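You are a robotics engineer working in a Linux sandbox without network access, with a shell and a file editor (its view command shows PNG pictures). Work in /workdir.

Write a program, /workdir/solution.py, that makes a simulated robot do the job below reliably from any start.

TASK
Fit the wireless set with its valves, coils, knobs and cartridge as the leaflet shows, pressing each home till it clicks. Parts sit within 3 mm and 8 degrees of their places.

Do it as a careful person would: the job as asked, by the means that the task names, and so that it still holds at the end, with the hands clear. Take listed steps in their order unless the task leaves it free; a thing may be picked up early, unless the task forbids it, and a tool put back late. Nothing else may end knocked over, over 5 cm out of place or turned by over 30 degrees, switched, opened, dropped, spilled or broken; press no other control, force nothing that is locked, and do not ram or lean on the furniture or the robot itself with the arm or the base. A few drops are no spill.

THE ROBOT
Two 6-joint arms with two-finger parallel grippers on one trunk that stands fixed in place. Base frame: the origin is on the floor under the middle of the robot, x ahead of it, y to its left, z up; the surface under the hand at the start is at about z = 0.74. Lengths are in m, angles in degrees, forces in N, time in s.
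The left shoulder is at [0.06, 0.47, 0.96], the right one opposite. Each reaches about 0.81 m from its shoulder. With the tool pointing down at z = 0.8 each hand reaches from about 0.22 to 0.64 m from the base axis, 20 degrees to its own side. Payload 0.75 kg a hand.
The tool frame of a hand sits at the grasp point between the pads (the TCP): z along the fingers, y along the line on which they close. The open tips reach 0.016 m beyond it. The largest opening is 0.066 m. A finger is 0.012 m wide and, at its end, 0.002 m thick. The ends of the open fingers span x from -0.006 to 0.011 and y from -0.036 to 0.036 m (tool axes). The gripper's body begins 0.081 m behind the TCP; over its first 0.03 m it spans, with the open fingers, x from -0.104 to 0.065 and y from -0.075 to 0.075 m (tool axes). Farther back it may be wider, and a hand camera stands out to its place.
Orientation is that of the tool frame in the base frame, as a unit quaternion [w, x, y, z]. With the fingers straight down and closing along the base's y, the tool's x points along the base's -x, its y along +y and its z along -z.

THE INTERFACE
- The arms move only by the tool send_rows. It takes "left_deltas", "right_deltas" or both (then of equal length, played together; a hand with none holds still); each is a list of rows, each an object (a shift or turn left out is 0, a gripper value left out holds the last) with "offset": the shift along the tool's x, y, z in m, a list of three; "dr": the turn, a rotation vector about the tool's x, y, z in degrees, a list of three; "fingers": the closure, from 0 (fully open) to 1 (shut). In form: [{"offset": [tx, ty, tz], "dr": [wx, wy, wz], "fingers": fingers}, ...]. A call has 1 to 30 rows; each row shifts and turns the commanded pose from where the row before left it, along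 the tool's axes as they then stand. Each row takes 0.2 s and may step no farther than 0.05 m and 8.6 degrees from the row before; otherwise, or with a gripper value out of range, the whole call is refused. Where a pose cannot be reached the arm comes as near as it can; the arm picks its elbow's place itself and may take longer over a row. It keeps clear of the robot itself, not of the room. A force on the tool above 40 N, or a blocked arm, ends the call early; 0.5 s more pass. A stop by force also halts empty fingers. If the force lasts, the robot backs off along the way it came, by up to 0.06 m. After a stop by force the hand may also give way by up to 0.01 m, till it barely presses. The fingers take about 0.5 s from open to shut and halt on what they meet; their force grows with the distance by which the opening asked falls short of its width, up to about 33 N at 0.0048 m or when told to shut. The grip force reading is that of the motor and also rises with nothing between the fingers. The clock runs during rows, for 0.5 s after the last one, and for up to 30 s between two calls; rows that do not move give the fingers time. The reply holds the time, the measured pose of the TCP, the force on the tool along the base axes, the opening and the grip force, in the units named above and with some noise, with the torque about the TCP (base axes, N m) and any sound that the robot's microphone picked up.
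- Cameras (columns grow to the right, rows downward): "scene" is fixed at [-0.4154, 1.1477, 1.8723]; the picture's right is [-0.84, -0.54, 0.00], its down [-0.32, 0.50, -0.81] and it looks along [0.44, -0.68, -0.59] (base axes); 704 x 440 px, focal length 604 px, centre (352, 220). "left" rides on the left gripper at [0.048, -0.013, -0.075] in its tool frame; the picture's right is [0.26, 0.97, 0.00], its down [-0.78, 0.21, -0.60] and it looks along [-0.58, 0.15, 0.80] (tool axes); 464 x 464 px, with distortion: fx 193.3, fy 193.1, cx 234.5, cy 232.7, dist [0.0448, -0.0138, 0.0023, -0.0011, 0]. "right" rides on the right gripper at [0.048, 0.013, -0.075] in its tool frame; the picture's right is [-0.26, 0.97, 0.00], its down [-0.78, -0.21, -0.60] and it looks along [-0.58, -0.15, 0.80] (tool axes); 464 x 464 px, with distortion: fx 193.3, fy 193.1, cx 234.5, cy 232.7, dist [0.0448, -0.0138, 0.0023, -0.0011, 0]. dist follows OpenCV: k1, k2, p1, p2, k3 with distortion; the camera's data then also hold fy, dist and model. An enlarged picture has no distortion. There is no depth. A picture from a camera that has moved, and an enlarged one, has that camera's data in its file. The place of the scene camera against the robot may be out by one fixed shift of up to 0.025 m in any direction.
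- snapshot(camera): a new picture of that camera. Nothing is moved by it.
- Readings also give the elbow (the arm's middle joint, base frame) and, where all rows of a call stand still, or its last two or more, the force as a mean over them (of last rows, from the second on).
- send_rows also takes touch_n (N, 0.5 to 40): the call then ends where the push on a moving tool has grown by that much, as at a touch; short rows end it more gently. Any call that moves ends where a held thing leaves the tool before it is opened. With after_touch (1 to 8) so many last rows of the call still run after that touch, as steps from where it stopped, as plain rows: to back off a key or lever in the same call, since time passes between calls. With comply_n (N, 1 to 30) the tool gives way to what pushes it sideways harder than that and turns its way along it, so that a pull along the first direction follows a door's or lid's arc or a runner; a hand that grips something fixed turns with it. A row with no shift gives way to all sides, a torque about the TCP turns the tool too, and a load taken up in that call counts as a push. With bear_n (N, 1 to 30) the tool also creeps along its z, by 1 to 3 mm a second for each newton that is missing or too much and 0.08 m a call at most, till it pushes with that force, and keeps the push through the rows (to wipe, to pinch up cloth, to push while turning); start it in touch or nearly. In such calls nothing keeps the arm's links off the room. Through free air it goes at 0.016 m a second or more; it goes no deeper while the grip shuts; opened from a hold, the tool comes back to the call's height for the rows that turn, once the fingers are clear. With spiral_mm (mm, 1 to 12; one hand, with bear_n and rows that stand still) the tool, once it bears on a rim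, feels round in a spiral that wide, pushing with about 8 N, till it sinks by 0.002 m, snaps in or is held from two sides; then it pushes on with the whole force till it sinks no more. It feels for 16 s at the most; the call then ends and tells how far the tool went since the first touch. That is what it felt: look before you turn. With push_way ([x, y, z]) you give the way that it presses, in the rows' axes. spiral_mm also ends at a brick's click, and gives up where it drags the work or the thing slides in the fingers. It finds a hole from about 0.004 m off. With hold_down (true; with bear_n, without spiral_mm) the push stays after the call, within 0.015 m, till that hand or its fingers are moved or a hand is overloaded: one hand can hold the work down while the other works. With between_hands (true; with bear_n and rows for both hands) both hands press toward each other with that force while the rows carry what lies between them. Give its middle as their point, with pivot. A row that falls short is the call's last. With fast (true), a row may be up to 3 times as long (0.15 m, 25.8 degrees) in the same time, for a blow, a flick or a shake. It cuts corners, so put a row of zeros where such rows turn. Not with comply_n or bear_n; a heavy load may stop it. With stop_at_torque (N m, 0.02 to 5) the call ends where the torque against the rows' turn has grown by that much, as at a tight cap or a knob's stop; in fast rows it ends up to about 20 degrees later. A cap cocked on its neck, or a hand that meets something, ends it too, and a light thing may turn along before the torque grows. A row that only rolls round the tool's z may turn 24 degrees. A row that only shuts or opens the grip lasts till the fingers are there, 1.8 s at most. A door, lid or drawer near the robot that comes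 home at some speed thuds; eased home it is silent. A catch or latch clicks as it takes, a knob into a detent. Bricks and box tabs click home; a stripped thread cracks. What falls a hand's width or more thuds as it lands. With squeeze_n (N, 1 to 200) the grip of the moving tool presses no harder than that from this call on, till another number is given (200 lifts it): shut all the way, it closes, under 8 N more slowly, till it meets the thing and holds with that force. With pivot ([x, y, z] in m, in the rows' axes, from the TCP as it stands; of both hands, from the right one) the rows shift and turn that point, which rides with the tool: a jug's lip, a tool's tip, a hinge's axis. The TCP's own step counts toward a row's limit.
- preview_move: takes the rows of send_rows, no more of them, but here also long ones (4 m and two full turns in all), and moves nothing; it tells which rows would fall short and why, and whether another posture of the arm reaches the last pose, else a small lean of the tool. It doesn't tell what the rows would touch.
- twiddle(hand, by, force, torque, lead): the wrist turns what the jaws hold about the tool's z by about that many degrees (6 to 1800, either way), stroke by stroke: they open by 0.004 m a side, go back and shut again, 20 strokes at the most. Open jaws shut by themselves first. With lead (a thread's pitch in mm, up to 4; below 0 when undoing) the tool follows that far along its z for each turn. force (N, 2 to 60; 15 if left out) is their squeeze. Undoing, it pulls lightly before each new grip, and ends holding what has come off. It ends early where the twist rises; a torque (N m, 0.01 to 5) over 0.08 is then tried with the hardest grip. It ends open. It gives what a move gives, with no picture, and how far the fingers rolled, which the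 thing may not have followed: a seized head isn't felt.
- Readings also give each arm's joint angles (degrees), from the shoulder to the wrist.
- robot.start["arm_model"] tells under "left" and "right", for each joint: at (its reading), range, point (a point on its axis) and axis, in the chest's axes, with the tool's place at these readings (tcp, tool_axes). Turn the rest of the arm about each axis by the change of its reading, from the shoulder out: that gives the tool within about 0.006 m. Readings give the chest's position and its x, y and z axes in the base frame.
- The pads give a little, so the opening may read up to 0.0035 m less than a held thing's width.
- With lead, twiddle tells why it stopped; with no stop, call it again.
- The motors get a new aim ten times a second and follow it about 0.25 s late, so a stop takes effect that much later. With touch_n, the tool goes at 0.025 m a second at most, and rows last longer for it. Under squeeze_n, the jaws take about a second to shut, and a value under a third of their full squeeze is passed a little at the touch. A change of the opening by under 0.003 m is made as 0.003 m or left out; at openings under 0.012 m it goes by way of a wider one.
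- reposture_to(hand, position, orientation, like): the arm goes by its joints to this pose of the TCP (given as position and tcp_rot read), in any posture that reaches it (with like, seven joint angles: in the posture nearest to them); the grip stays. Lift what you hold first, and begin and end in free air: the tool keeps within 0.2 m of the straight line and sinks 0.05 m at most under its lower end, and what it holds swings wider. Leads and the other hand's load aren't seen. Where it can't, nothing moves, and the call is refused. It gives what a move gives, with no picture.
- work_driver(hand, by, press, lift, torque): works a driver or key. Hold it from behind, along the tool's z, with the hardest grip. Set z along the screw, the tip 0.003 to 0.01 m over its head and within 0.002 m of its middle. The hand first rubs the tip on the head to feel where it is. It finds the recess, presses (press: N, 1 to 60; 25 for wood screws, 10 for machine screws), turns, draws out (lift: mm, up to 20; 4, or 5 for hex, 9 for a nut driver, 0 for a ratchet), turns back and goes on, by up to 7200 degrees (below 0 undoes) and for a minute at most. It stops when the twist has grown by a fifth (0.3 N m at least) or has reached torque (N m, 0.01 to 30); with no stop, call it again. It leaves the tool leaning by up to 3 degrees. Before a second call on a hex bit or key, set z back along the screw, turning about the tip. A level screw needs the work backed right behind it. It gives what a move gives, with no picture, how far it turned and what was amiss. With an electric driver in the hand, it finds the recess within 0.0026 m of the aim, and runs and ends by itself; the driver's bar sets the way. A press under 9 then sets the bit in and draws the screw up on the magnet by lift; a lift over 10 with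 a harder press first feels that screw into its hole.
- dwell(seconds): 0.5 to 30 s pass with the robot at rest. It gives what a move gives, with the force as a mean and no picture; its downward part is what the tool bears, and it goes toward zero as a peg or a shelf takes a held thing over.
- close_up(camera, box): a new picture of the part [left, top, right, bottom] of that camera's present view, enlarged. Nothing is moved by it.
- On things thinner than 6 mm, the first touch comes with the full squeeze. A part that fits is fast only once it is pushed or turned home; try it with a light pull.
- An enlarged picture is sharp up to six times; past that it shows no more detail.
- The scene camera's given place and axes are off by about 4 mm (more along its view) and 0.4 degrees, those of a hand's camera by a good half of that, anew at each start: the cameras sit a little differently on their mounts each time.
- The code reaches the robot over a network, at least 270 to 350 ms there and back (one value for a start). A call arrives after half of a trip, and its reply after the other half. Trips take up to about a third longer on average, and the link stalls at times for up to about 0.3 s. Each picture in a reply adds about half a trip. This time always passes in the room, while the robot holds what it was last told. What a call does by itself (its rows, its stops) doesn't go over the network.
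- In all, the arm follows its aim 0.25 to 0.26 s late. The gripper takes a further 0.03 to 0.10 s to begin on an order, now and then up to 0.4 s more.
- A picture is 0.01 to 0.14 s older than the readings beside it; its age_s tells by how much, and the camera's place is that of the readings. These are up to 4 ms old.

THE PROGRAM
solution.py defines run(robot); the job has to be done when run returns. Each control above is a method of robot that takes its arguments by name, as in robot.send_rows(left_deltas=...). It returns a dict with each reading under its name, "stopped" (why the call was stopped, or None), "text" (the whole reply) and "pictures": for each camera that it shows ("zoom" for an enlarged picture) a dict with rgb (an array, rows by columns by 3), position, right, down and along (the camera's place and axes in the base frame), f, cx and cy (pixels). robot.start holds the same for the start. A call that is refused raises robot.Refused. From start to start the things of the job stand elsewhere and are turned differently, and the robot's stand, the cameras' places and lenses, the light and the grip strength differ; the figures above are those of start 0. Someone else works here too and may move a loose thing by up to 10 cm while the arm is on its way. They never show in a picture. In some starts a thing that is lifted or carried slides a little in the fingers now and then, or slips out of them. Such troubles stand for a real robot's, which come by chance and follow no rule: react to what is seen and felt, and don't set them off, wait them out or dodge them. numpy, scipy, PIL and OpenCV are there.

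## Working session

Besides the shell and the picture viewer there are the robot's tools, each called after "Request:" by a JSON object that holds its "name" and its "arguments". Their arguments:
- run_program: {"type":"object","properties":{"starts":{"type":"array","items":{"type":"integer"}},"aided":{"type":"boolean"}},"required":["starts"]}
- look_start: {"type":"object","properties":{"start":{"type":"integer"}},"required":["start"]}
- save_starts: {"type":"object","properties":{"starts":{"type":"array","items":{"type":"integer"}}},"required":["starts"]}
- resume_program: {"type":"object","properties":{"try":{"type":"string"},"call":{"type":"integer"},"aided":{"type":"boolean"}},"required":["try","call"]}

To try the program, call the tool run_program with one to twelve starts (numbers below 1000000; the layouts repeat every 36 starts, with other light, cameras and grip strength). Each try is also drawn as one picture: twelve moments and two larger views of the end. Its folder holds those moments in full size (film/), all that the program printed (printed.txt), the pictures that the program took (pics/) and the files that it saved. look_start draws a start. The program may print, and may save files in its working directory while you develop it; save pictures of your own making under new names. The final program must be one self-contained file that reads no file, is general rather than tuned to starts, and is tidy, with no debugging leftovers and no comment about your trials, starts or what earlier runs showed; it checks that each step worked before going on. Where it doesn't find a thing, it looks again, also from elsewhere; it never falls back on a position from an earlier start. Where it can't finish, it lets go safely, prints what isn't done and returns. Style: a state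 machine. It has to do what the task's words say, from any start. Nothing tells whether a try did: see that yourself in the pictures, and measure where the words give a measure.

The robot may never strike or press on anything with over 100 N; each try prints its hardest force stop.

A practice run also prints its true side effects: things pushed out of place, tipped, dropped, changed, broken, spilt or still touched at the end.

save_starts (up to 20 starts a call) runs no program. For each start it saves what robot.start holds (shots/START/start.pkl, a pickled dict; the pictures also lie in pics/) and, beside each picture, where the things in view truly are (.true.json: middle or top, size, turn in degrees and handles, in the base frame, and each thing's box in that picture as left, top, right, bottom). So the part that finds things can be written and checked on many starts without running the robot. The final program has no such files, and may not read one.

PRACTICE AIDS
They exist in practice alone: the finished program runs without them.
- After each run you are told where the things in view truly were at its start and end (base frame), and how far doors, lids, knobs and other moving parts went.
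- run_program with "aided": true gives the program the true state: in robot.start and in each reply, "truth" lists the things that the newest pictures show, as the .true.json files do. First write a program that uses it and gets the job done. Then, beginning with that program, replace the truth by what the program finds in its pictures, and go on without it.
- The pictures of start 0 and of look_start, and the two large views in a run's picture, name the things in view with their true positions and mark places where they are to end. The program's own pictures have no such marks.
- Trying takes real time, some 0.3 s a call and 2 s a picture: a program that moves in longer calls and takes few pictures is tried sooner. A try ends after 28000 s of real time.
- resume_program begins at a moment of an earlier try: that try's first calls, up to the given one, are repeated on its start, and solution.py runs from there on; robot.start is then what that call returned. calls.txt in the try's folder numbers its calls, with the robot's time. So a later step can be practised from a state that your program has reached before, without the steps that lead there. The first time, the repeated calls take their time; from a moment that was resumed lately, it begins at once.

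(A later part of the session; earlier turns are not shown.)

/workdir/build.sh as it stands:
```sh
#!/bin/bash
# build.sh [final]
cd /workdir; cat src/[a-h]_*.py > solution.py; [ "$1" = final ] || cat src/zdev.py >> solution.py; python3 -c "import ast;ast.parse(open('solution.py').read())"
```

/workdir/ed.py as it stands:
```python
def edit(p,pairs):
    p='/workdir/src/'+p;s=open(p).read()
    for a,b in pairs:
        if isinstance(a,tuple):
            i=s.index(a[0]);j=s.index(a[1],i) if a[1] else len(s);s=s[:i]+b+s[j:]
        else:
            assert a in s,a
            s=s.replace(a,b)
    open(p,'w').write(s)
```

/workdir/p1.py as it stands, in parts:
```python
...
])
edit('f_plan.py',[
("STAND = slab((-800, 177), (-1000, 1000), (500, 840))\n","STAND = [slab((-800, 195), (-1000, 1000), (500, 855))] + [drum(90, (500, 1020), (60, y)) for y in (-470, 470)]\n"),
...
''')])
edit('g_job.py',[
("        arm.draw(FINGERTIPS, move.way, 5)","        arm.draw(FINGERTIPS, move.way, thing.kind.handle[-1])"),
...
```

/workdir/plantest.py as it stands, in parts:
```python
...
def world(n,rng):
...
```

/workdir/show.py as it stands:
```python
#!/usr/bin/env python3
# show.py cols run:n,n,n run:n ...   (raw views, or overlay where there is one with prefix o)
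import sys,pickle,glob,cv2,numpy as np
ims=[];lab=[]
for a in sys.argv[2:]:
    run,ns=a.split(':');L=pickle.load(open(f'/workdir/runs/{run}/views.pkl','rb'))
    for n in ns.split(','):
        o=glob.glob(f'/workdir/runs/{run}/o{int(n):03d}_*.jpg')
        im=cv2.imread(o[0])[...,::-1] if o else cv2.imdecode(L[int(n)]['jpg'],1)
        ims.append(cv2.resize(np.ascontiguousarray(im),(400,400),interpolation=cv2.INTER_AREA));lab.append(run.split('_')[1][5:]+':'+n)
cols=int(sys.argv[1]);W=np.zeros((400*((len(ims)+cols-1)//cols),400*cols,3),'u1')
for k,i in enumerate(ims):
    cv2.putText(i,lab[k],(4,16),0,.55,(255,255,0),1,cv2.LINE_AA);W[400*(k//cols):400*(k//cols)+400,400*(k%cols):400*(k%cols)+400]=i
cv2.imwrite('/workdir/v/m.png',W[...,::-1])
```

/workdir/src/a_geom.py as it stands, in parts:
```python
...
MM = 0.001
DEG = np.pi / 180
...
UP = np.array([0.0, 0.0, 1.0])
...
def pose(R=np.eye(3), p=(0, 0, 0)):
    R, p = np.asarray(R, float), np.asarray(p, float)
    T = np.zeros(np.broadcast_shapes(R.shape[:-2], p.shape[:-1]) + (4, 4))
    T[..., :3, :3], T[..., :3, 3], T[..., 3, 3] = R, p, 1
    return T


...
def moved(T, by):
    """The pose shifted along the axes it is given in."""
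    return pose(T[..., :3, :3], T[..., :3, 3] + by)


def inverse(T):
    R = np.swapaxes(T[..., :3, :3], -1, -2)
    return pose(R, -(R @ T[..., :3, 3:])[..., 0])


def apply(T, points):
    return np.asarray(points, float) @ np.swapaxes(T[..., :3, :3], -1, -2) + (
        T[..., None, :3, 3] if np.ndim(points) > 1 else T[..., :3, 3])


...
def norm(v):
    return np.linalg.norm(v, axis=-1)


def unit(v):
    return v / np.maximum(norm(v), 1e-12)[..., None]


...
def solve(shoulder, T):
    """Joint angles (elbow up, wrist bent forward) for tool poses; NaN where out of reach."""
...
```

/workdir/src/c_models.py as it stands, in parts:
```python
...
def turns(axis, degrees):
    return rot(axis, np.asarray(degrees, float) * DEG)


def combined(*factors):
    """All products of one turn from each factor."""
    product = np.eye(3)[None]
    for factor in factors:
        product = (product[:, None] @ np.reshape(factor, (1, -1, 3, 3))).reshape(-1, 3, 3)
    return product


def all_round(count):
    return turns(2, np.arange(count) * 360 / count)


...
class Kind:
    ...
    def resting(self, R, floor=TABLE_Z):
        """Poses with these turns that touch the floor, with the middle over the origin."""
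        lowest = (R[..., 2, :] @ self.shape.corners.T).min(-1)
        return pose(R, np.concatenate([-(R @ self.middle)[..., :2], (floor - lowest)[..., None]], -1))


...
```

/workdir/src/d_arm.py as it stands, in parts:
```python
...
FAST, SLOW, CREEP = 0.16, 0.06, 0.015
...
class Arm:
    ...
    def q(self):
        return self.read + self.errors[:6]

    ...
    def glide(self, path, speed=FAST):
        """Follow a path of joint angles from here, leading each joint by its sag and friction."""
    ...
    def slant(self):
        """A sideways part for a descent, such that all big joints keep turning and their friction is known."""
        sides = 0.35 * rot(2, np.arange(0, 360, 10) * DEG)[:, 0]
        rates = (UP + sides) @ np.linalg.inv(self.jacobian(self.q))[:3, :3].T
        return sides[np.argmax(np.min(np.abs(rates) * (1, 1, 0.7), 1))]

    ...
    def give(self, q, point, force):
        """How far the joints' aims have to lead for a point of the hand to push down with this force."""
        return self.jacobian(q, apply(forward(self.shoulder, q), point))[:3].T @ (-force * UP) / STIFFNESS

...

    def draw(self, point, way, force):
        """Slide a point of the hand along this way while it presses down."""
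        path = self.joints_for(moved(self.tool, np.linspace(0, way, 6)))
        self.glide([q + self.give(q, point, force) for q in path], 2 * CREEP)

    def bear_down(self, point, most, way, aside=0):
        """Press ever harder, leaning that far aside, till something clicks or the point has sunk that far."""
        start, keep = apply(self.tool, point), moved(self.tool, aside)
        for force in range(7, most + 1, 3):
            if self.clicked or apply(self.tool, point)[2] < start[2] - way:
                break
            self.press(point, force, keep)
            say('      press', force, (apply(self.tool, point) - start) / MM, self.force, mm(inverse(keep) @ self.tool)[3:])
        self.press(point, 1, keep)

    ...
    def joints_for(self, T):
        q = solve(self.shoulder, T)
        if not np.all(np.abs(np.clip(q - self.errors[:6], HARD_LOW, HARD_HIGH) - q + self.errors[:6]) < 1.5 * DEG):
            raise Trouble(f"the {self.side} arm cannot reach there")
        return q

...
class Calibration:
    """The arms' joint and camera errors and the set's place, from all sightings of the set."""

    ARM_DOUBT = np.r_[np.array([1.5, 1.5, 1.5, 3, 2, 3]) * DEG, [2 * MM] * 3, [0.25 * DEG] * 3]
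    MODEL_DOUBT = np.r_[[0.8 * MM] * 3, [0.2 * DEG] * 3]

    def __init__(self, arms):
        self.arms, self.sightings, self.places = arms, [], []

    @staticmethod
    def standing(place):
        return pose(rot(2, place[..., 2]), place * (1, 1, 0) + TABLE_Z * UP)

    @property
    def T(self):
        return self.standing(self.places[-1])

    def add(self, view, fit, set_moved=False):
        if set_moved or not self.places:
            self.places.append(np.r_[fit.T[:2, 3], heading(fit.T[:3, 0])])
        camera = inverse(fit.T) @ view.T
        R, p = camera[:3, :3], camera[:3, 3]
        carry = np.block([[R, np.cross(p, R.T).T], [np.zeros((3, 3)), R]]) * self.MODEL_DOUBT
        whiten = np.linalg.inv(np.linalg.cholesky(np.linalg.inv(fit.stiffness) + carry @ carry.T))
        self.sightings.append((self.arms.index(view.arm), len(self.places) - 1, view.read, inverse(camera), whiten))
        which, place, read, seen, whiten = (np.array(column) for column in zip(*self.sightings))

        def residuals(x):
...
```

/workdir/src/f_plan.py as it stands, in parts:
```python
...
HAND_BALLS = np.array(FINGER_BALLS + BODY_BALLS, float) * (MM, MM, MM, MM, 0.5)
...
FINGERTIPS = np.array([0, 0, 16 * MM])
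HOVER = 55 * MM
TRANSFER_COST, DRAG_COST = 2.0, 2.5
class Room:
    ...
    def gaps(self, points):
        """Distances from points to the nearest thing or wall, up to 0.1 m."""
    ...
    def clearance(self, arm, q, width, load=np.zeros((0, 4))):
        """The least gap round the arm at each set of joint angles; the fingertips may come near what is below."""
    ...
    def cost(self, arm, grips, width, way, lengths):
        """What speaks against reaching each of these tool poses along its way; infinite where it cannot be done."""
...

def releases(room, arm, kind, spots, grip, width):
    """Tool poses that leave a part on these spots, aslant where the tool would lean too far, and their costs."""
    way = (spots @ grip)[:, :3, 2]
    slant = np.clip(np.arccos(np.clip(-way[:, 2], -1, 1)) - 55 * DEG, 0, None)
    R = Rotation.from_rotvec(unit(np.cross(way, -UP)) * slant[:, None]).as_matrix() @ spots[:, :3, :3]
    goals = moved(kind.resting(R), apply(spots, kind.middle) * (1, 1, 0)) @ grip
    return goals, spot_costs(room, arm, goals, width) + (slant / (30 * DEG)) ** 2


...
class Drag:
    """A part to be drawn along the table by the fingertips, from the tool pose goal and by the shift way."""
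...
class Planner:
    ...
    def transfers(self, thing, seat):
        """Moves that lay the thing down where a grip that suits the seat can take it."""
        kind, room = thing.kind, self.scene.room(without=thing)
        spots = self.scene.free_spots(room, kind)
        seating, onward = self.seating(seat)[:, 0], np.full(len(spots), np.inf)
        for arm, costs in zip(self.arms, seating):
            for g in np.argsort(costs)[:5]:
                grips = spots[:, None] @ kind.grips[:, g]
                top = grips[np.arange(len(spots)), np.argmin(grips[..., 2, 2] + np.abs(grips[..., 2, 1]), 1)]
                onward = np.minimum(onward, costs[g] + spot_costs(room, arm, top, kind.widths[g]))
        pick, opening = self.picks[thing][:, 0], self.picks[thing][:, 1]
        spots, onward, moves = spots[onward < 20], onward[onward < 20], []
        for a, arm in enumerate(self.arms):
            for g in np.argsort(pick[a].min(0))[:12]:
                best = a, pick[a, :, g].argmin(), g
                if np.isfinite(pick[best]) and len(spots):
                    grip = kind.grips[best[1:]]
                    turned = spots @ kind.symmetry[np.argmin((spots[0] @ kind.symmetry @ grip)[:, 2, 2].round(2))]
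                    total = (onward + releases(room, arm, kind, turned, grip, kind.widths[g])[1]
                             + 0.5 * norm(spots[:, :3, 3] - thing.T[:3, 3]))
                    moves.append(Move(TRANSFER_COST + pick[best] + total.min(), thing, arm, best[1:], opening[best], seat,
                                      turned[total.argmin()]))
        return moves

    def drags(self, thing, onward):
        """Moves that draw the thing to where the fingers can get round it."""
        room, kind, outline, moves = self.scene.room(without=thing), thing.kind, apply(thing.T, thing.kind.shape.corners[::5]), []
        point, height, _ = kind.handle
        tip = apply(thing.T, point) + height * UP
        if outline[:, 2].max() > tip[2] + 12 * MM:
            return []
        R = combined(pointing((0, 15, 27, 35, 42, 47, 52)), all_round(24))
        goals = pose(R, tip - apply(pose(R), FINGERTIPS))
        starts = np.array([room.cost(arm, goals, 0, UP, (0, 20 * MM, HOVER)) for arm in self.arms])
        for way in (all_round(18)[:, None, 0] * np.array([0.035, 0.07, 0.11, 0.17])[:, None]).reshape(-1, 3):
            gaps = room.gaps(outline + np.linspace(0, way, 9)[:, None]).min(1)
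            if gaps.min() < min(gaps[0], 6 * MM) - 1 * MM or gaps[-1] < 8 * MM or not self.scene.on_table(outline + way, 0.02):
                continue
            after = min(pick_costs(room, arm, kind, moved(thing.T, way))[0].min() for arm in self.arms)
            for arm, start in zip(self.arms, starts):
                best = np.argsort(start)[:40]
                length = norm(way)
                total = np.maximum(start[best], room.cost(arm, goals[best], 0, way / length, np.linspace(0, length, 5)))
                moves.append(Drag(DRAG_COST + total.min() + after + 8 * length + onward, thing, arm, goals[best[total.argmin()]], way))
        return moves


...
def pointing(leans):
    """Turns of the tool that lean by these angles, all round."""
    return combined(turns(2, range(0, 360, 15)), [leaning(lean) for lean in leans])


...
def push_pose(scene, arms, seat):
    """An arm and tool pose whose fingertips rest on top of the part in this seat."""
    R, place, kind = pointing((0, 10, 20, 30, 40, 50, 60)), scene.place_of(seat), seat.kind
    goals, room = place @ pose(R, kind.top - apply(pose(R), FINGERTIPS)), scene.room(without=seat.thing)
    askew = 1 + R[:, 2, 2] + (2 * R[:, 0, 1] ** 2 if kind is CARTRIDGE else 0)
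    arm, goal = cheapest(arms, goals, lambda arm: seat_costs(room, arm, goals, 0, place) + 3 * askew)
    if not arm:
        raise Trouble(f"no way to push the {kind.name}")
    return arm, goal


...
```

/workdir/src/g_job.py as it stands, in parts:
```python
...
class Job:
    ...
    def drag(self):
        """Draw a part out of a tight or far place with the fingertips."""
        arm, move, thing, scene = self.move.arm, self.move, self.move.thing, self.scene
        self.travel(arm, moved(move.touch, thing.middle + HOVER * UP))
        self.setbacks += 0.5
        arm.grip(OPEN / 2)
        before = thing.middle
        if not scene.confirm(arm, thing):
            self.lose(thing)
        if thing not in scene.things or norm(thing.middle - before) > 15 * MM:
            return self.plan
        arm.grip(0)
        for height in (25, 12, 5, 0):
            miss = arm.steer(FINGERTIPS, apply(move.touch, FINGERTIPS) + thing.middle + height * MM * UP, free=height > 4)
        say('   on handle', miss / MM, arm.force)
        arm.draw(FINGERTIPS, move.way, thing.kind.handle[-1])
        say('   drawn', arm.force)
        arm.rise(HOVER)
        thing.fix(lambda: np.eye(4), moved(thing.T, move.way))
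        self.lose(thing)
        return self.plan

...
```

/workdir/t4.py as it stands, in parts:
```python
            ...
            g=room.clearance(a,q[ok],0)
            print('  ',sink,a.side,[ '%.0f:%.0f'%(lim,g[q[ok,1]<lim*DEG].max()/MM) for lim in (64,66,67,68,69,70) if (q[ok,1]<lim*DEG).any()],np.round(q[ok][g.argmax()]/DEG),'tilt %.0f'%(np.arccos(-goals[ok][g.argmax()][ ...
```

```bash
cd /workdir && cat > t5.py <<'EOF'
from plantest import *
arms,sc=world(8,np.random.default_rng(0));rng=np.random.default_rng(1)
t=[t for t in sc.things if t.kind.name.startswith('green')][0]
room=sc.room(without=t);k=t.kind;a=arms[0]
tip=apply(t.T,k.handle[0])+k.handle[1]*UP
for lim in (67,68,69,70):
 for off in (0,5*MM):
  R=combined(pointing((27, 35, 42, 47, 52)), all_round(24));o=np.zeros((len(R),3))
  for it,s in enumerate((0,8,5,3,2,1,1)):
    if it:
        R=np.repeat(R,100,0);o=np.repeat(o,100,0);R=Rotation.from_rotvec(rng.normal(0,s*DEG,(len(R),3))).as_matrix()@R
        o=o+rng.normal(0,s*.5*MM,o.shape)*(1,1,0);o*=np.minimum(1,off/np.maximum(norm(o),1e-9))[:,None]
    G=pose(R,tip+o-apply(pose(R),FINGERTIPS));q=solve(a.shoulder,G);ok=np.isfinite(q).all(1);ok[ok]=(q[ok,1]<lim*DEG)&(q[ok,4]>12*DEG)&(q[ok,2]>24*DEG)
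    g=np.full(len(R),-1.);g[ok]=room.clearance(a,q[ok],0);b=np.argsort(-g)[:20];R,o=R[b],o[b]
  print(lim,off,'%.1f'%(g[b[0]]/MM),np.round(q[b[0]]/DEG),o[0]/MM,'tilt %.0f'%(np.arccos(-R[0,2,2])/DEG))
T=G[b[0]];P=apply(T,HAND_BALLS[:,:3]);gg=room.gaps(P)-HAND_BALLS[:,3]
for i in np.argsort(gg)[:6]: print(HAND_BALLS[i]/MM,gg[i]/MM,apply(inverse(sc.calibration.T),P[i])/MM)
EOF
python3 t5.py
```

```text
67 0 -4.1 [-33.  67.  49. -53.  29.  69.] [-0. -0.  0.] tilt 50
67 0.005 -1.8 [-33.  67.  47. -45.  30.  63.] [2.77  4.009 0.   ] tilt 47
68 0 -1.6 [-34.  68.  45. -42.  32. 153.] [-0. -0.  0.] tilt 46
68 0.005 0.6 [-34.  68.  43. -35.  35. 150.] [-1.448  4.786  0.   ] tilt 43
69 0 0.7 [-34.  69.  42. -38.  35. 151.] [0. 0. 0.] tilt 44
69 0.005 2.7 [-33.  69.  42. -40.  38. 153.] [-2.215  4.483  0.   ] tilt 44
70 0 2.9 [-34.  70.  39. -36.  38. 149.] [ 0. -0.  0.] tilt 43
70 0.005 4.7 [-33.  70.  38. -35.  40. 150.] [-1.639  4.724  0.   ] tilt 42
[ -92.  -13. -118.   14.    0.] 4.744921431993168 [-123.92    43.598   96.745]
[-10. -64. -93.  13.   0.] 5.082572939445178 [-171.924  117.083   49.357]
[ -64.  -13. -122.   14.    0.] 10.000513132327702 [-135.562   68.935  101.488]
[-10. -35. -93.  13.   0.] 11.156382543052775 [-151.153  123.004   68.709]
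[ -98.  -13. -130.   14.    0.] 13.269568028253566 [-129.347   34.772  105.27 ]
[ -18.  -15.  -65.   14. -500.] 13.942091426445907 [-116.955  126.942   60.77 ]
```

```bash
cd /workdir && cat > p2.py <<'EOF'
from ed import edit
edit('f_plan.py',[
("""def releases(room, arm, kind, spots, grip, width):""",
'''def steepening(ways, angles):
    """Turns that tip these directions towards straight down, by these angles at most."""
    angles = np.clip(angles, 0, np.arccos(np.clip(-ways[..., 2], -1, 1)))
    vectors = unit(np.cross(ways, -UP)) * angles[..., None]
    return Rotation.from_rotvec(vectors.reshape(-1, 3)).as_matrix().reshape(angles.shape + (3, 3))


def touching(R, point):
    """Tool poses with these turns and the fingertips at this point."""
    return pose(R, point - R @ FINGERTIPS)


def drag_path(arm, T, way):
    """Tool poses that draw the fingertips along this way; the tool stands up as it comes nearer."""
    tips = apply(T, FINGERTIPS)[..., None, :] + np.linspace(0, way, 5)
    reach = norm((tips - arm.shoulder)[..., :2])
    return touching(steepening(T[..., None, :3, 2], (reach[..., :1] - reach) * 130 * DEG) @ T[..., None, :3, :3], tips)


def releases(room, arm, kind, spots, grip, width):'''),
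("    R = Rotation.from_rotvec(unit(np.cross(way, -UP)) * slant[:, None]).as_matrix() @ spots[:, :3, :3]\n    goals = moved(kind.resting(R), ",
 "    goals = moved(kind.resting(steepening(way, slant) @ spots[:, :3, :3]), "),
(("        R = combined(pointing((0, 15, 27, 35, 42, 47, 52)), all_round(24))","        for way in (all_round(18)"),
"""        starts = [self.touches(room, arm, tip) for arm in self.arms]
"""),
(("            for arm, start in zip(self.arms, starts):","        return moves\n\n\ndef cheapest"),
"""            for arm, goals in zip(self.arms, starts):
                total = room.cost(arm, drag_path(arm, goals, way), 0, UP, (0, 20 * MM)).max(1)
                moves.append(Drag(DRAG_COST + total.min() + after + 8 * norm(way) + onward, thing, arm, goals[total.argmin()], way))
"""),
("""    def drags(self, thing, onward):""",
'''    @staticmethod
    def touches(room, arm, point):
        """The best tool poses with the fingertips at this point, from a coarse search and a fine one."""
        nudges = combined(*(turns(axis, (-6, -2, 2, 6)) for axis in range(3)))
        R = combined(pointing((0, 15, 27, 35, 42, 47, 52)), all_round(24))
        coarse = R[np.argsort(room.cost(arm, touching(R, point), 0, UP, (0, 20 * MM, HOVER)))[:30]]
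        R = combined(coarse, nudges)
        fine = R[np.argsort(room.cost(arm, touching(R, point), 0, UP, (0, 20 * MM, HOVER)))[:20]]
        return touching(np.vstack([coarse, fine]), point)

    def drags(self, thing, onward):'''),
("place @ pose(R, kind.top - apply(pose(R), FINGERTIPS))","place @ touching(R, kind.top)"),
])
edit('d_arm.py',[(("    def draw(self, point, way, force):","    def bear_down"),
'''    def draw(self, point, path, force):
        """Follow these tool poses while a point of the hand presses down."""
        self.glide([q + self.give(q, point, force) for q in self.joints_for(path)], 2 * CREEP)

''')])
edit('g_job.py',[("arm.draw(FINGERTIPS, move.way, thing.kind.handle[-1])","arm.draw(FINGERTIPS, drag_path(arm, arm.tool, move.way), thing.kind.handle[-1])")])
EOF
python3 p2.py && ./build.sh && (timeout 280 python3 plantest.py 2 9 > /tmp/a.txt 2>&1 & timeout 280 python3 plantest.py 8 7 > /tmp/b.txt 2>&1; wait; cat /tmp/a.txt /tmp/b.txt)
```

```text
2 ~Gl35:6.1 20s
9 ~Kl70:5.6 >Vr75:3.4 >Vr90:3.2 43s
8 ~Gl110:13.6 23s
7 ~Vr35:4.8 39s
```

Request:
{"name": "run_program", "arguments": {"starts": [15,24,2,8]}}

```text
start 15: the program ran to its end; ended at 2080 s after 1451 calls; force stops 2, the hardest at 44 N; side effects: none; picture: runs/036_start15/film.png
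truly, at the start (base frame, m): wireless set middle [0.472, -0.003, 0.782], turned -179.0 degrees; radio valve middle [0.695, -0.456, 0.758], turned -12.0 degrees; radio valve middle [0.562, -0.229, 0.758], turned 148.0 degrees; radio valve middle [0.539, -0.344, 0.758], turned 119.0 degrees; red coil middle [0.44, 0.185, 0.749], turned -56.0 degrees; green coil middle [0.618, 0.295, 0.749], turned -64.0 degrees; tuning knob middle [0.637, 0.187, 0.751], turned -112.0 degrees; tuning knob middle [0.312, 0.179, 0.751], turned -126.0 degrees; yellow cartridge middle [0.354, -0.275, 0.746], turned -142.0 degrees; cartridge rest middle [0.43, -0.346, 0.746], turned -90.0 degrees; coil block middle [0.545, 0.264, 0.752], turned -90.0 degrees; valve block middle [0.597, -0.418, 0.752], turned -101.0 degrees
truly, at the end (base frame, m): wireless set middle [0.472, -0.003, 0.782], turned -179.0 degrees; radio valve middle [0.418, -0.054, 0.857], turned 1.0 degrees; radio valve middle [0.343, -0.055, 0.857], turned -179.0 degrees; radio valve middle [0.493, -0.053, 0.857], turned -179.0 degrees; red coil middle [0.625, -0.045, 0.847], turned -180.0 degrees; green coil middle [0.576, -0.046, 0.847], turned 180.0 degrees; tuning knob middle [0.576, 0.044, 0.821], turned -134.0 degrees; tuning knob middle [0.366, 0.04, 0.821], turned 61.0 degrees; cartridge rest middle [0.43, -0.346, 0.746], turned -90.0 degrees

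start 24: the program ran to its end; ended at 1266 s after 869 calls; force stops 0; side effects: none; picture: runs/036_start24/film.png
truly, at the start (base frame, m): wireless set middle [0.442, -0.029, 0.782], turned 88.0 degrees; radio valve middle [0.377, -0.347, 0.765], turned -178.0 degrees; radio valve middle [0.666, -0.362, 0.758], turned 1.0 degrees; radio valve middle [0.326, -0.408, 0.758], turned 156.0 degrees; red coil middle [0.392, 0.229, 0.749], turned 112.0 degrees; green coil middle [0.591, 0.323, 0.749], turned -8.0 degrees; tuning knob middle [0.254, 0.286, 0.751], turned 169.0 degrees; tuning knob middle [0.363, 0.375, 0.751], turned -83.0 degrees; yellow cartridge middle [0.284, -0.101, 0.746], turned 113.0 degrees; cartridge rest middle [0.395, -0.361, 0.746], turned -123.0 degrees; coil block middle [0.509, 0.286, 0.752], turned -79.0 degrees; valve block middle [0.6, -0.367, 0.752], turned -95.0 degrees
truly, at the end (base frame, m): wireless set middle [0.442, -0.029, 0.782], turned 88.0 degrees; radio valve middle [0.397, 0.103, 0.857], turned -92.0 degrees; radio valve middle [0.392, -0.047, 0.857], turned 88.0 degrees; radio valve middle [0.394, 0.028, 0.857], turned 178.0 degrees; red coil middle [0.39, -0.179, 0.847], turned 87.0 degrees; green coil middle [0.393, -0.13, 0.847], turned 87.0 degrees; tuning knob middle [0.482, -0.136, 0.821], turned 58.0 degrees; tuning knob middle [0.491, 0.074, 0.821], turned -2.0 degrees; yellow cartridge middle [0.487, -0.031, 0.816], turned -92.0 degrees; cartridge rest middle [0.395, -0.361, 0.746], turned -123.0 degrees

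start 2: the program ran to its end; ended at 668 s after 439 calls; force stops 0; side effects: none; picture: runs/036_start2/film.png
truly, at the start (base frame, m): wireless set middle [0.49, -0.154, 0.782], turned 177.0 degrees; radio valve middle [0.367, -0.448, 0.758], turned 111.0 degrees; radio valve middle [0.331, -0.389, 0.758], turned 71.0 degrees; radio valve middle [0.432, -0.327, 0.758], turned -180.0 degrees; red coil middle [0.347, 0.101, 0.749], turned -141.0 degrees; green coil middle [0.616, -0.011, 0.749], turned -110.0 degrees; tuning knob middle [0.31, 0.24, 0.751], turned -35.0 degrees; tuning knob middle [0.451, 0.088, 0.751], turned -104.0 degrees; yellow cartridge middle [0.57, -0.333, 0.746], turned 108.0 degrees; coil block middle [0.545, 0.164, 0.752], turned -90.0 degrees; cartridge rest middle [0.431, -0.446, 0.746], turned -90.0 degrees
truly, at the end (base frame, m): wireless set middle [0.49, -0.154, 0.782], turned 177.0 degrees; radio valve middle [0.367, -0.448, 0.758], turned 111.0 degrees; radio valve middle [0.331, -0.389, 0.758], turned 71.0 degrees; radio valve middle [0.432, -0.327, 0.758], turned -180.0 degrees; red coil middle [0.64, -0.206, 0.847], turned 178.0 degrees; green coil middle [0.616, -0.011, 0.749], turned -110.0 degrees; tuning knob middle [0.597, -0.114, 0.821], turned 57.0 degrees; tuning knob middle [0.387, -0.103, 0.821], turned 147.0 degrees; yellow cartridge middle [0.493, -0.109, 0.816], turned 177.0 degrees; cartridge rest middle [0.431, -0.446, 0.746], turned -90.0 degrees; wooden key middle [0.395, 0.643, 0.747], turned -85.0 degrees
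Giving up: no way to fit the green coil.
Not done: a green coil is not pressed home.
Not done: a valve is not pressed home.
Not done: a valve is not pressed home.
Not done: a valve is not pressed home.

start 8: the program ran to its end; ended at 2120 s after 1226 calls; force stops 2, the hardest at 40 N; side effects: none; picture: runs/036_start8/film.png
truly, at the start (base frame, m): wireless set middle [0.44, -0.046, 0.782], turned -90.0 degrees; radio valve middle [0.412, -0.513, 0.758], turned -128.0 degrees; radio valve middle [0.282, -0.211, 0.758], turned 41.0 degrees; radio valve middle [0.385, -0.437, 0.758], turned 102.0 degrees; red coil middle [0.365, 0.394, 0.749], turned 173.0 degrees; green coil middle [0.597, 0.008, 0.749], turned 15.0 degrees; tuning knob middle [0.388, 0.212, 0.751], turned 81.0 degrees; tuning knob middle [0.393, 0.304, 0.751], turned -5.0 degrees; yellow cartridge middle [0.586, -0.298, 0.746], turned -178.0 degrees; coil block middle [0.495, 0.264, 0.752], turned -90.0 degrees; cartridge rest middle [0.38, -0.346, 0.746], turned -90.0 degrees; valve block middle [0.485, -0.373, 0.752], turned -93.0 degrees
truly, at the end (base frame, m): wireless set middle [0.439, -0.045, 0.782], turned -90.0 degrees; radio valve middle [0.489, -0.024, 0.858], turned -180.0 degrees; radio valve middle [0.489, -0.1, 0.857], turned -90.0 degrees; radio valve middle [0.489, -0.173, 0.858], turned -90.0 degrees; red coil middle [0.483, 0.107, 0.847], turned 90.0 degrees; green coil middle [0.483, 0.058, 0.847], turned -91.0 degrees; tuning knob middle [0.395, -0.151, 0.821], turned 107.0 degrees; tuning knob middle [0.393, 0.059, 0.821], turned -89.0 degrees; yellow cartridge middle [0.394, -0.046, 0.816], turned 90.0 degrees; cartridge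 rest middle [0.38, -0.346, 0.746], turned -90.0 degrees; valve block middle [0.485, -0.373, 0.752], turned -93.0 degrees
```

```bash
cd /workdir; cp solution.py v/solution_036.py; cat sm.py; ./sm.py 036
```

```text
#!/usr/bin/env python3
import sys,glob,re
for d in sorted(glob.glob('/workdir/runs/%s_*'%sys.argv[1]),key=lambda s:int(s.split('start')[1])):
    o=[];n=0;last=''
    for l in open(d+'/trace.txt'):
        w=l.split()
        if not w: continue
        if w[0]=='MOVE': t=('>' if 'transfer' in l else '~' if 'drag' in l else '')+w[1][0].upper()+re.search('left|right',l).group()[0]; o.append(' '+t)
        elif w[0]=='ENTRY': o.append('e')
        elif w[0]=='PRESSED': o.append('*' if 'True' in l else 'p')
        elif w[0]=='STATE' and w[1] in('push_home','search','relocate','inspect','lay_down','drag'): o.append({'push_home':'P','search':'S','relocate':'L','inspect':' I','lay_down':'_','drag':'~'}[w[1]])
        elif w[0]=='CHECK':
            v=re.findall(r'-?\d+\.\d*',l.split('[')[1].split(']')[0]);m=float(l.split('merit')[1].split()[0])
            if m<.5 or abs(float(v[2]))>3 or 'False' in l: o.append('(z%s m%.2f%s)'%(v[2],m,'' if 'True' in l else ' no'))
        elif w[0]=='TROUBLE': o.append(' !'+re.sub('the | commanded.*|stopped in row','',l[8:].strip())[:70]+'!')
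        elif w[0]=='reply' and('thud' in l or 'pop' in l): o.append('[%s]'%('thud' if 'thud' in l else 'pop'))
        elif w[0]=='cpu': o.append(' cpu%.0f'%float(w[1]))
    s=re.sub(r'(.)\1{3,}',lambda m:'%s×%d'%(m.group(1),len(m.group(0))),''.join(o));s=re.sub(r'(( ![^!]*!)\2{2,})',lambda m:'%s×%d'%(m.group(2),len(m.group(1))//len(m.group(2))),s)
    print(d.split('/')[-1],s,'|',open(d+'/printed.txt').read().strip().replace('\n',' / ')[-600:])
036_start2  Creppp(z1.6 m0.73 no)P(z3.5 m0.75 no) Klep*SSS >Kl_ Kreeepp* Rrep* >Gl !no way to fit green coil!×40 cpu112 | Giving up: no way to fit the green coil. / Not done: a green coil is not pressed home. / Not done: a valve is not pressed home. / Not done: a valve is not pressed home. / Not done: a valve is not pressed home.
036_start8  Cre* Kl Kl !left arm was stopped:  1 (left hand): force on tool passed its limit a! Kleppp* Klepp* ~Gl~S >Gl_ Glep×4(z6.9 m0.71 no)P(z6.2 m0.82 no)(z11.6 m0.40 no)SS Glep(z7.2 m0.67 no)P(z-0.5 m0.56 no) !left arm was stopped:  4 (left hand): force on tool passed its limit a!P(z-3.4 m0.50 no)(z-2.7 m0.49 no)SSS Rleep*S×7 GlS GlS×9 Gl_S Grepp* Vreepep*(z3.8 m0.67) Vreep×4* Vreeepp* I(z2.5 m0.48) cpu404 | 
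036_start15  Crep* Kleep* Klep* >Rl_ >Rl_ >Rl_ Rl_ Rle×4p* >Gl_ !left arm was stopped:  3 (left hand): force on tool passed its limit a!_ !left arm was stopped:  1 (left hand): force on tool passed its limit a!_S Gle×5p* >Vr_ >Vr_ Vreep* Vreepeppepepeppepepeepepep_ Vreepeepp* Vreepp* I(z3.3 m0.53) cpu212 | 
036_start24  Crep* >Kl_ Klep* Krepp* Rle* >Gl_ Glep* ~Vr~S ~Vr~S ~Vr~S ~Vr~S >Vr_ Vreepp* Vreeepp*(z2.7 m0.47) Vreeepp* I cpu150 | 
```

```bash
cd /workdir && cat src/zdev.py; grep -n -A14 "MOVE green" runs/036_start2/trace.txt | cut -c1-200 | head -40; grep -n -A14 "^bounds" runs/036_start2/trace.txt | cut -c1-200
```

```text
# ---- development hooks
import pickle, time, sys, traceback
np.set_printoptions(precision=1,suppress=True,linewidth=170)
LOG=[];T0=time.process_time()
def mm(T): s=to_step(T);return np.r_[s[:3]/MM,s[3:]/DEG]
def say(*a): print(*a,file=open('trace.txt','a'))
_look=Arm.look
def look(self,at=None,size=0.0):
    v=_look(self,at,size);v.n=len(LOG);LOG.append(dict(side=self.side,read=v.read,errors=self.errors.copy(),width=v.width,T=v.T,f=v.f,centre=v.centre,jpg=cv2.imencode('.jpg',v.rgb,[1,96])[1]));return v
Arm.look=look
def overlay(name,view,pairs):
    LOG[view.n]['poses']=[T for _,T,_ in pairs]
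    im=np.ascontiguousarray(view.rgb.copy())
    for shape,T,others in pairs:
        e=Edges(view,shape,T,others)
        if len(e.points)<2: continue
        at,sure=e.search(T,2.5)
        for a,b,s in zip(e.pixels(T),at,sure):
            x,y=np.rint(a).astype(int);im[max(y,0):y+1,max(x,0):x+2]=(0,255,255) if s>.3 and norm(a-b)<1.5 else (255,0,255)
    cv2.imwrite('o%03d_%s.jpg'%(view.n,name.replace(' ','')),im[...,::-1])
_measure=Scene.measure
def measure(self,arm,kind,guess,thing=None):
    v,f=_measure(self,arm,kind,guess,thing);LOG[v.n].update(kind=kind.name,guess=guess,fit=f.T,merit=merit(f),bodies=[(k.name,T) for k,T in self.bodies(thing)])
    say('  measure',v.n,kind.name,apply(f.T,kind.middle)/MM,'merit %.2f'%merit(f),'known' if thing else '');overlay(kind.name,v,[(kind.shape,f.T,self.others(v,thing))]);return v,f
Scene.measure=measure
_cal=Scene.calibrate
def calibrate(self,views,fit):
    d=mm(inverse(self.calibration.T)@fit.T) if self.calibration.places else 0;_cal(self,views,fit);say('  calib',views[0].n,views[0].arm.side,'%.2f %d'%(fit.support,fit.count),d,views[0].arm.errors/np.r_[[DEG]*6,[MM]*3,[DEG]*3])
Scene.calibrate=calibrate
MOVES=[]
_call=Arm.call
def call(self,control,**k):
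    r=_call(self,control,**k)
    extra=[l for l in r['text'].splitlines() if l.startswith(('heard','stopped')) or 'reach' in l]
    if extra: say('  reply',extra)
    return r
Arm.call=call
_note=Arm.note
def note(self,reply):
    _note(self,reply)
    if hasattr(self,'lead'):
        f=sys._getframe(2);names=[]
        while f and len(names)<4: names.append(f.f_code.co_name);f=f.f_back
        MOVES.append(dict(side=self.side,t=self.time,aim=self.aim.copy(),read=self.read.copy(),lead=self.lead.copy(),force=self.force,width=self.width,names=names))
Arm.note=note
_run=run
def run(robot):
    try: _run(robot)
    except Exception: traceback.print_exc(file=sys.stdout)
    finally: pickle.dump(LOG,open('views.pkl','wb'));pickle.dump(MOVES,open('moves.pkl','wb'));say('cpu',time.process_time()-T0)
373:MOVE green coil left 5.9 [601.5 -21.3 746.7] transfer
374-STATE approach t=542
375-   arrived [-5.2 -1.8 -1.7]
376-  measure 186 knob [711.  -22.7 755.3] merit 0.03 
377-  measure 187 knob [710.   77.5 755.6] merit 0.01 
378-  measure 188 knob [709.4 -54.9 756.6] merit 0.03 
379-  measure 189 green coil [613.5 -16.  745.8] merit 0.91 known
380-  measure 190 valve [ 869.1 -180.8  757.1] merit 0.02 
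381-  measure 191 green coil [613.5 -15.9 745.7] merit 0.90 known
382-TROUBLE no way to fit the green coil
383-STATE recover t=559
384-STATE plan t=569
385-TROUBLE no way to fit the green coil
386-STATE recover t=569
387-STATE plan t=573
51:bounds [ 232.5  927.5 -747.5  500. ] 
52-   knob [447.2  85.6 748.4] 0.86 
53-   red coil [342.9  96.5 748. ] 0.74 
54-   green coil [598.3 -17.9 746.8] 0.61 
55-   valve [ 328.3 -390.5  760.3] 0.77 
56-   valve [ 364.  -450.   760.8] 0.84 
57-   coil block [541.5 165.7 745.4] 0.91 
58-   cartridge [ 566.5 -337.8  742.8] 0.71 
59-   valve block [ 537.5 -482.6  753.7] 1.00 
60-   valve [ 429.5 -329.5  759.4] 0.71
61-STATE plan t=57
62-MOVE cartridge right 1.1 [ 566.5 -337.8  742.8] 
63-STATE approach t=57
64-   arrived [-4.9  5.1 -1.8]
65-  measure 50 cartridge rest [ 520.5 -395.5  746. ] merit 0.00 
```

```bash
cd /workdir && cat tr.sh; f=runs/036_start8/trace.txt; n=$(grep -n "TROUBLE" $f | head -1 | cut -d: -f1); sed -n "$((n-22)),$((n+6))p" $f | cut -c1-220; echo ....; n=$(grep -n "MOVE green" $f | sed -n 3p | cut -d: -f1); grep -n -E "MOVE green|on handle|drawn" $f | head; sed -n "$n,$((n+125))p" $f | grep -v -E "measure.*merit 0.[0-3]|set tracked" | cut -c1-200
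```

```text
#!/bin/bash
# tr.sh run [extra grep -v pattern]
grep -v "^  measure\|calib\|^   set\|^   h \|STATE\|^   off\|arrived\|^   lay\|^   [a-z ]* \[.*\] [01]\.[0-9][0-9] *$\|seat cost 0\|  reply \['heard: snap${2:+\\|$2}" /workdir/runs/$1/trace.txt | sed 's/  */ /g; s/\[ /[/g' | cut -c1-170
  measure 88 cartridge rest [514.5 340.2 745.9] merit 0.41 
  measure 89 cartridge rest [490.5 212.5 746. ] merit 0.00 
  measure 90 knob [389.5 306.1 752.2] merit 0.86 known
  measure 91 knob [389.8 306.1 752.2] merit 0.88 
  measure 92 red coil [359.8 390.2 750.4] merit 0.50 known
  measure 93 valve [388.7 339.6 759.2] merit 0.04 
STATE plan t=162
MOVE knob left 0.8 [389.8 306.1 752.2] 
STATE approach t=162
   arrived [-0.1 -0.  -1.6]
  measure 95 leaflet [377.6 593.4 880.7] merit 0.03 
  measure 96 leaflet [617.1 504.4 872.1] merit 0.01 
  measure 97 cartridge rest [490.7 332.  745.9] merit 0.06 
  measure 98 knob [346.2 563.2 758.1] merit 0.01 
  measure 99 knob [389.8 310.6 747.8] merit 0.38 
  measure 100 red coil [359.7 396.6 749.5] merit 0.86 known
  measure 101 knob [387.7 307.4 751.4] merit 0.85 known
   grip left 0.8 opening 48 tilt 40 True
STATE grasp t=175
  measure 102 knob [388.7 306.4 751.7] merit 0.84 known
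at grip [-1.9 -1.7 -1.2  0.3 -0.9 -0. ] [ 0.6 -0.6  9.4]
  reply ['stopped in row 1 (left hand): the force on the tool passed its limit at 40 N (the readings are from after the stop); the commanded pose is now the measured one']
TROUBLE the left arm was stopped: stopped in row 1 (left hand): the force on the tool passed its limit at 40 N (the readings are from after the stop); the commanded pose is now the measured one
STATE recover t=194
STATE plan t=198
MOVE knob left 0.8 [383.8 213.  750.9] 
STATE approach t=198
   arrived [-0.6 -3.5  1.6]
  measure 105 cartridge rest [493.4 186.7 746.6] merit 0.50 
....
266:MOVE green coil left 10.6 [591.9   9.4 748.7] drag [12.2 68.9  0. ]
270:   on handle [2.5 0.7 5.3] [10.9 -5.2  4.2]
271:   drawn [11.1 -8.1 -3. ]
285:MOVE green coil left 3.0 [605.2  64.5 749.9] transfer
318:MOVE green coil left 0.0 [387.6 206.8 749.1] 
426:MOVE green coil left 0.2 [456.5  97.2 834.3] 
634:MOVE green coil left 11.9 [563.6 128.8 762.8] 
647:MOVE green coil left 1.4 [480.5 177.  801.5] 
731:MOVE green coil left 3.5 [495.6  53.4 859.8] 
768:MOVE green coil right 0.6 [ 592.9 -359.3  750. ] 
MOVE green coil left 0.0 [387.6 206.8 749.1] 
STATE approach t=488
   arrived [ 4.8 -3.3  6.7]
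  measure 182 cartridge rest [481.7 198.9 745. ] merit 0.45 
  measure 183 green coil [386.2 207.3 749.7] merit 0.53 known
  loosely 0.53
   grip left 0.0 opening 66 tilt 41 True
STATE grasp t=500
  measure 184 green coil [386.1 207.8 749.1] merit 0.51 known
  loosely 0.52
at grip [-0.  -1.4  0.3  0.5  0.4  1.2] [1.4 0.3 3.4]
width 51.0 52.0
held 185 [ 1.3  0.1  1.4  0.5  0.5 -1.2] merit 0.61
STATE carry t=519
   seat cost 0.0
   arrived [ 2.6  3.8 -3.5]
held 186 [-0.  -0.6 -0.   1.7 -0.3 -1.5] merit 0.54
STATE enter t=529
   set 187 [ 2.   5.1  0.2  0.8 -0.1  0.5] 0.85 407
held 189 [-0.  -0.1  0.   0.4  0.1 -0.5] merit 0.54
   off 188 [-5.3 -1.8 51.  -3.8  0.2 -0.2] sup 0.36 force [-5.8  4.5  0.4]
held 192 [-0.1 -1.6 -0.2  4.5 -0.3 -5.3] merit 0.55
   off 191 [-0.2 -4.3 27.1 -6.5 -0.3 -0.1] sup 0.40 force [ 1.4 -0.1  2.5]
   h 12 [-2.5  0.  -2.5] [-9.1  5.3  0.4]
   h 8 [-2.1 -1.8 -0.5] [-9.1  4.6  0.9]
held 195 [-0.1 -0.3  0.   0.8  0.  -1.1] merit 0.55
   off 194 [ 4.5 -1.4 19.  -8.4 -0.  -0.6] sup 0.46 force [-9.1  4.6  0.9]
   h 5 [0.6 0.1 1.1] [-8.6  4.3  0.9]
   h 2 [ 0.3 -0.2 -0.4] [ 2.2 -1.5  1.3]
   h -1 [ 0.6 -0.7  0.9] [ 1.5 -1.3  1.9]
   off 197 [-0.8  1.   7.4 -7.2  0.1 -0.7] sup 0.52 force [-0.1 -0.3  2.6]
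   ENTRY green coil 1 [-0.4  0.8 -3.9] aside [-0.8  5.9] [-0.8  5.9] bias [0. 0. 0.]
STATE press t=550
      press 7 [-0.1  0.1 -0.5] [-3.1  1.4  7.5] [-0.1  0.  -0.3]
      press 10 [ 0.2  0.1 -0.8] [-4.9  2.5 10.2] [-0.   0.  -0.2]
      press 13 [ 0.9 -0.1 -1.3] [-3.6  2.4 13.1] [-0.  -0.  -0.2]
      press 16 [ 1.3  0.1 -2. ] [-2.9  1.6 15.7] [-0.   0.1 -0.3]
      press 19 [ 1.7  0.1 -2.2] [-0.1  0.7 18. ] [-0.1 -0.  -0.2]
   off 199 [-0.9  3.   6.2 -7.3  0.7 -0.6] sup 0.51 force [ 0.8 -0.3  1. ]
   PRESSED height 6.2 tilt 7.4 slid 0.9 False
      press 7 [ 0.5  0.7 -0.4] [ 7.4 -3.8  6.9] [-0.4 -0.1 -0.2]
      press 10 [ 0.4  0.9 -0.4] [ 7.1 -3.4 10. ] [-0.7 -0.3 -0.6]
      press 13 [ 0.4  1.2 -0.5] [ 5.  -2.8 11.1] [-0.8 -0.2 -0.5]
      press 16 [ 0.6  1.4 -0.6] [ 5.  -1.9 14.9] [-0.9 -0.2 -0.5]
      press 19 [ 1.1  2.2 -0.9] [ 7.5 -3.2 18.4] [-1.2 -0.1 -0.5]
      press 22 [ 1.   3.7 -1.4] [ 0.2  1.3 19.5] [-1.   0.1 -0.8]
      press 25 [ 1.1  4.9 -1.8] [ 1.2  0.3 22.7] [-0.9  0.1 -0.6]
   off 201 [-2.5  4.2  5.9 -6.  -8.2 -0.3] sup 0.53 force [ 3.4 -0.4  0.1]
   PRESSED height 5.9 tilt 10.1 slid 2.2 False
      press 7 [ 0.3 -0.2 -0.6] [ 1.7  4.5 10.7] [-0.2  0.1 -0.3]
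      press 10 [ 0.3 -0.  -0.7] [-2.2  4.9 12.8] [-0.4  0.  -0.9]
      press 13 [ 0.3 -0.  -0.7] [-3.8  5.2 14.8] [-0.4 -0.  -0.8]
      press 16 [ 0.5 -0.  -0.7] [-2.8  5.1 18.1] [-0.4 -0.  -0.7]
      press 19 [ 0.4 -0.1 -0.8] [ 3.   3.5 22.5] [-0.5 -0.1 -0.9]
      press 22 [ 0.5  0.  -0.8] [-2.   5.3 23.9] [-0.5 -0.1 -1. ]
      press 25 [ 0.7  0.  -1. ] [ 2.2  3.1 26.9] [-0.5 -0.1 -0.9]
      press 28 [ 0.7  0.  -1. ] [ 0.2  4.3 30. ] [-0.5 -0.1 -0.9]
   off 203 [-1.7  3.9  6.  -6.6 -7.7  0.4] sup 0.55 force [-3.7  4.9  3.9]
   PRESSED height 6.0 tilt 10.1 slid 2.3 False
      press 7 [ 0.3 -0.1 -1.4] [3.9 2.3 8.7] [-0.4  0.2 -0.2]
      press 10 [ 0.2  0.2 -1.5] [-3.2  5.3 12.4] [-0.4  0.2 -0.8]
      press 13 [ 0.3  0.1 -1.6] [-0.8  3.9 14.5] [-0.5  0.1 -0.5]
      press 16 [ 0.4 -0.  -1.5] [ 2.1  2.7 18.3] [-0.5  0.  -0.5]
      press 19 [ 0.4  0.1 -1.6] [ 0.6  3.2 19.9] [-0.6  0.1 -1.1]
      press 22 [ 0.5  0.1 -1.7] [-0.9  4.7 23.3] [-0.6  0.1 -1.1]
      press 25 [ 0.5  0.2 -1.7] [-2.2  4.9 25.1] [-0.6  0.1 -0.9]
      press 28 [ 0.5  0.2 -1.7] [ 1.9  2.1 28.7] [-0.6  0.  -0.8]
   off 205 [-1.8  3.9  5.9 -7.2 -6.9  1.4] sup 0.53 force [2.8 2.3 3.1]
   PRESSED height 5.9 tilt 9.9 slid 2.3 False
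STATE let_go t=626
   CHECK green coil 207 [-3.6  3.3  6.9 -3.2 -8.1  6.2] merit 0.71 clicked False
STATE plan t=629
STATE push_home t=629
   arrived [3.5 2.7 4.1]
   set 208 [0.7 3.9 0.6 0.5 0.1 0.2] 0.87 597
   CHECK green coil 209 [-3.5  2.5  6.2 -4.2 -7.4  6.5] merit 0.82 clicked False
      press 7 [-0.7  1.  -5.5] [-3.3  4.2  5.4] [ 0.1  0.7 -0.2]
      press 10 [ 1.5  1.7 -6.1] [-2.3  4.7 11.2] [-0.5  0.5 -0.1]
      press 13 [ 6.   5.4 -8.3] [ 5.6 -2.3 16.1] [-0.5  0.2 -0.7]
      press 16 [ -8.7   2.4 -36.2] [0.3 1.3 4.4] [1.  3.4 0. ]
   PUSHED height -37.0 False
   CHECK green coil 211 [ -2.3   3.8  11.6  -3.6 -21.7  -0.8] merit 0.40 clicked False
STATE plan t=660
STATE search t=660
   arrived [-0.4 -2.3 -3.9]
  calib 212 right 0.84 682 [-0.1 -0.6 -0.8  0.5  0.2  0.1] [-0.  -0.1  0.1 -0.6  2.  -2.5 -1.5 -0.5 -1.6  0.   0.   0. ]
  measure 214 leaflet [751.3 127.2 869. ] merit 0.51 
  stray 219 green coil [455.3  88.5 828.5] [440.5  53.6 847.2] tilt 114 merit 0.40
STATE plan t=674
STATE search t=674
   arrived [-3.4 -1.1 -5.8]
  calib 220 left 0.74 852 [ 2.6  4.2  0.2  0.9 -0.1  0.3] [ 0.7 -0.3  0.2 -2.4  1.1 -4.7 -1.3  0.8 -0.3 -0.1 -0.2 -0.2]
  stray 222 green coil [452.8 109.7 826.7] [456.5  97.2 834.3] tilt 81 merit 0.57
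STATE plan t=702
MOVE green coil left 0.2 [456.5  97.2 834.3] 
STATE approach t=702
   arrived [-0.4 -2.9 -2.5]
  calib 223 left 0.88 962 [-0.4  2.  -0.8  0.2  0.1  0.3] [ 0.6 -0.2 -0.  -2.4  1.2 -4.7 -1.3  0.9 -0.4 -0.1 -0.2 -0.2]
  measure 225 valve block [486.1 324.7 752.4] merit 0.55 
  measure 226 cartridge rest [466.  218.5 745.7] merit 0.58 
  measure 228 green coil [448.   86.  823.8] merit 0.69 known
   grip left 0.2 opening 66 tilt 46 True
STATE grasp t=725
  measure 229 green coil [448.5  85.3 823.5] merit 0.70 known
at grip [ 0.8 -0.8  0.1  0.7 -0.1  1. ] [ 1.3 -1.3  3.3]
width 52.7 52.0
held 230 [-0.1 -0.1  0.1 -0.9  0.1  1. ] merit 0.67
STATE carry t=745
   seat cost 0.0
   arrived [1.4 2.4 1.2]
held 231 [-0.   0.4 -0.  -1.5  0.4  0.9] merit 0.65
```

```bash
cd /workdir && ./show.py 4 036_start8:184,186,191,194,197,207,209,102
```

```text
(no output)
```

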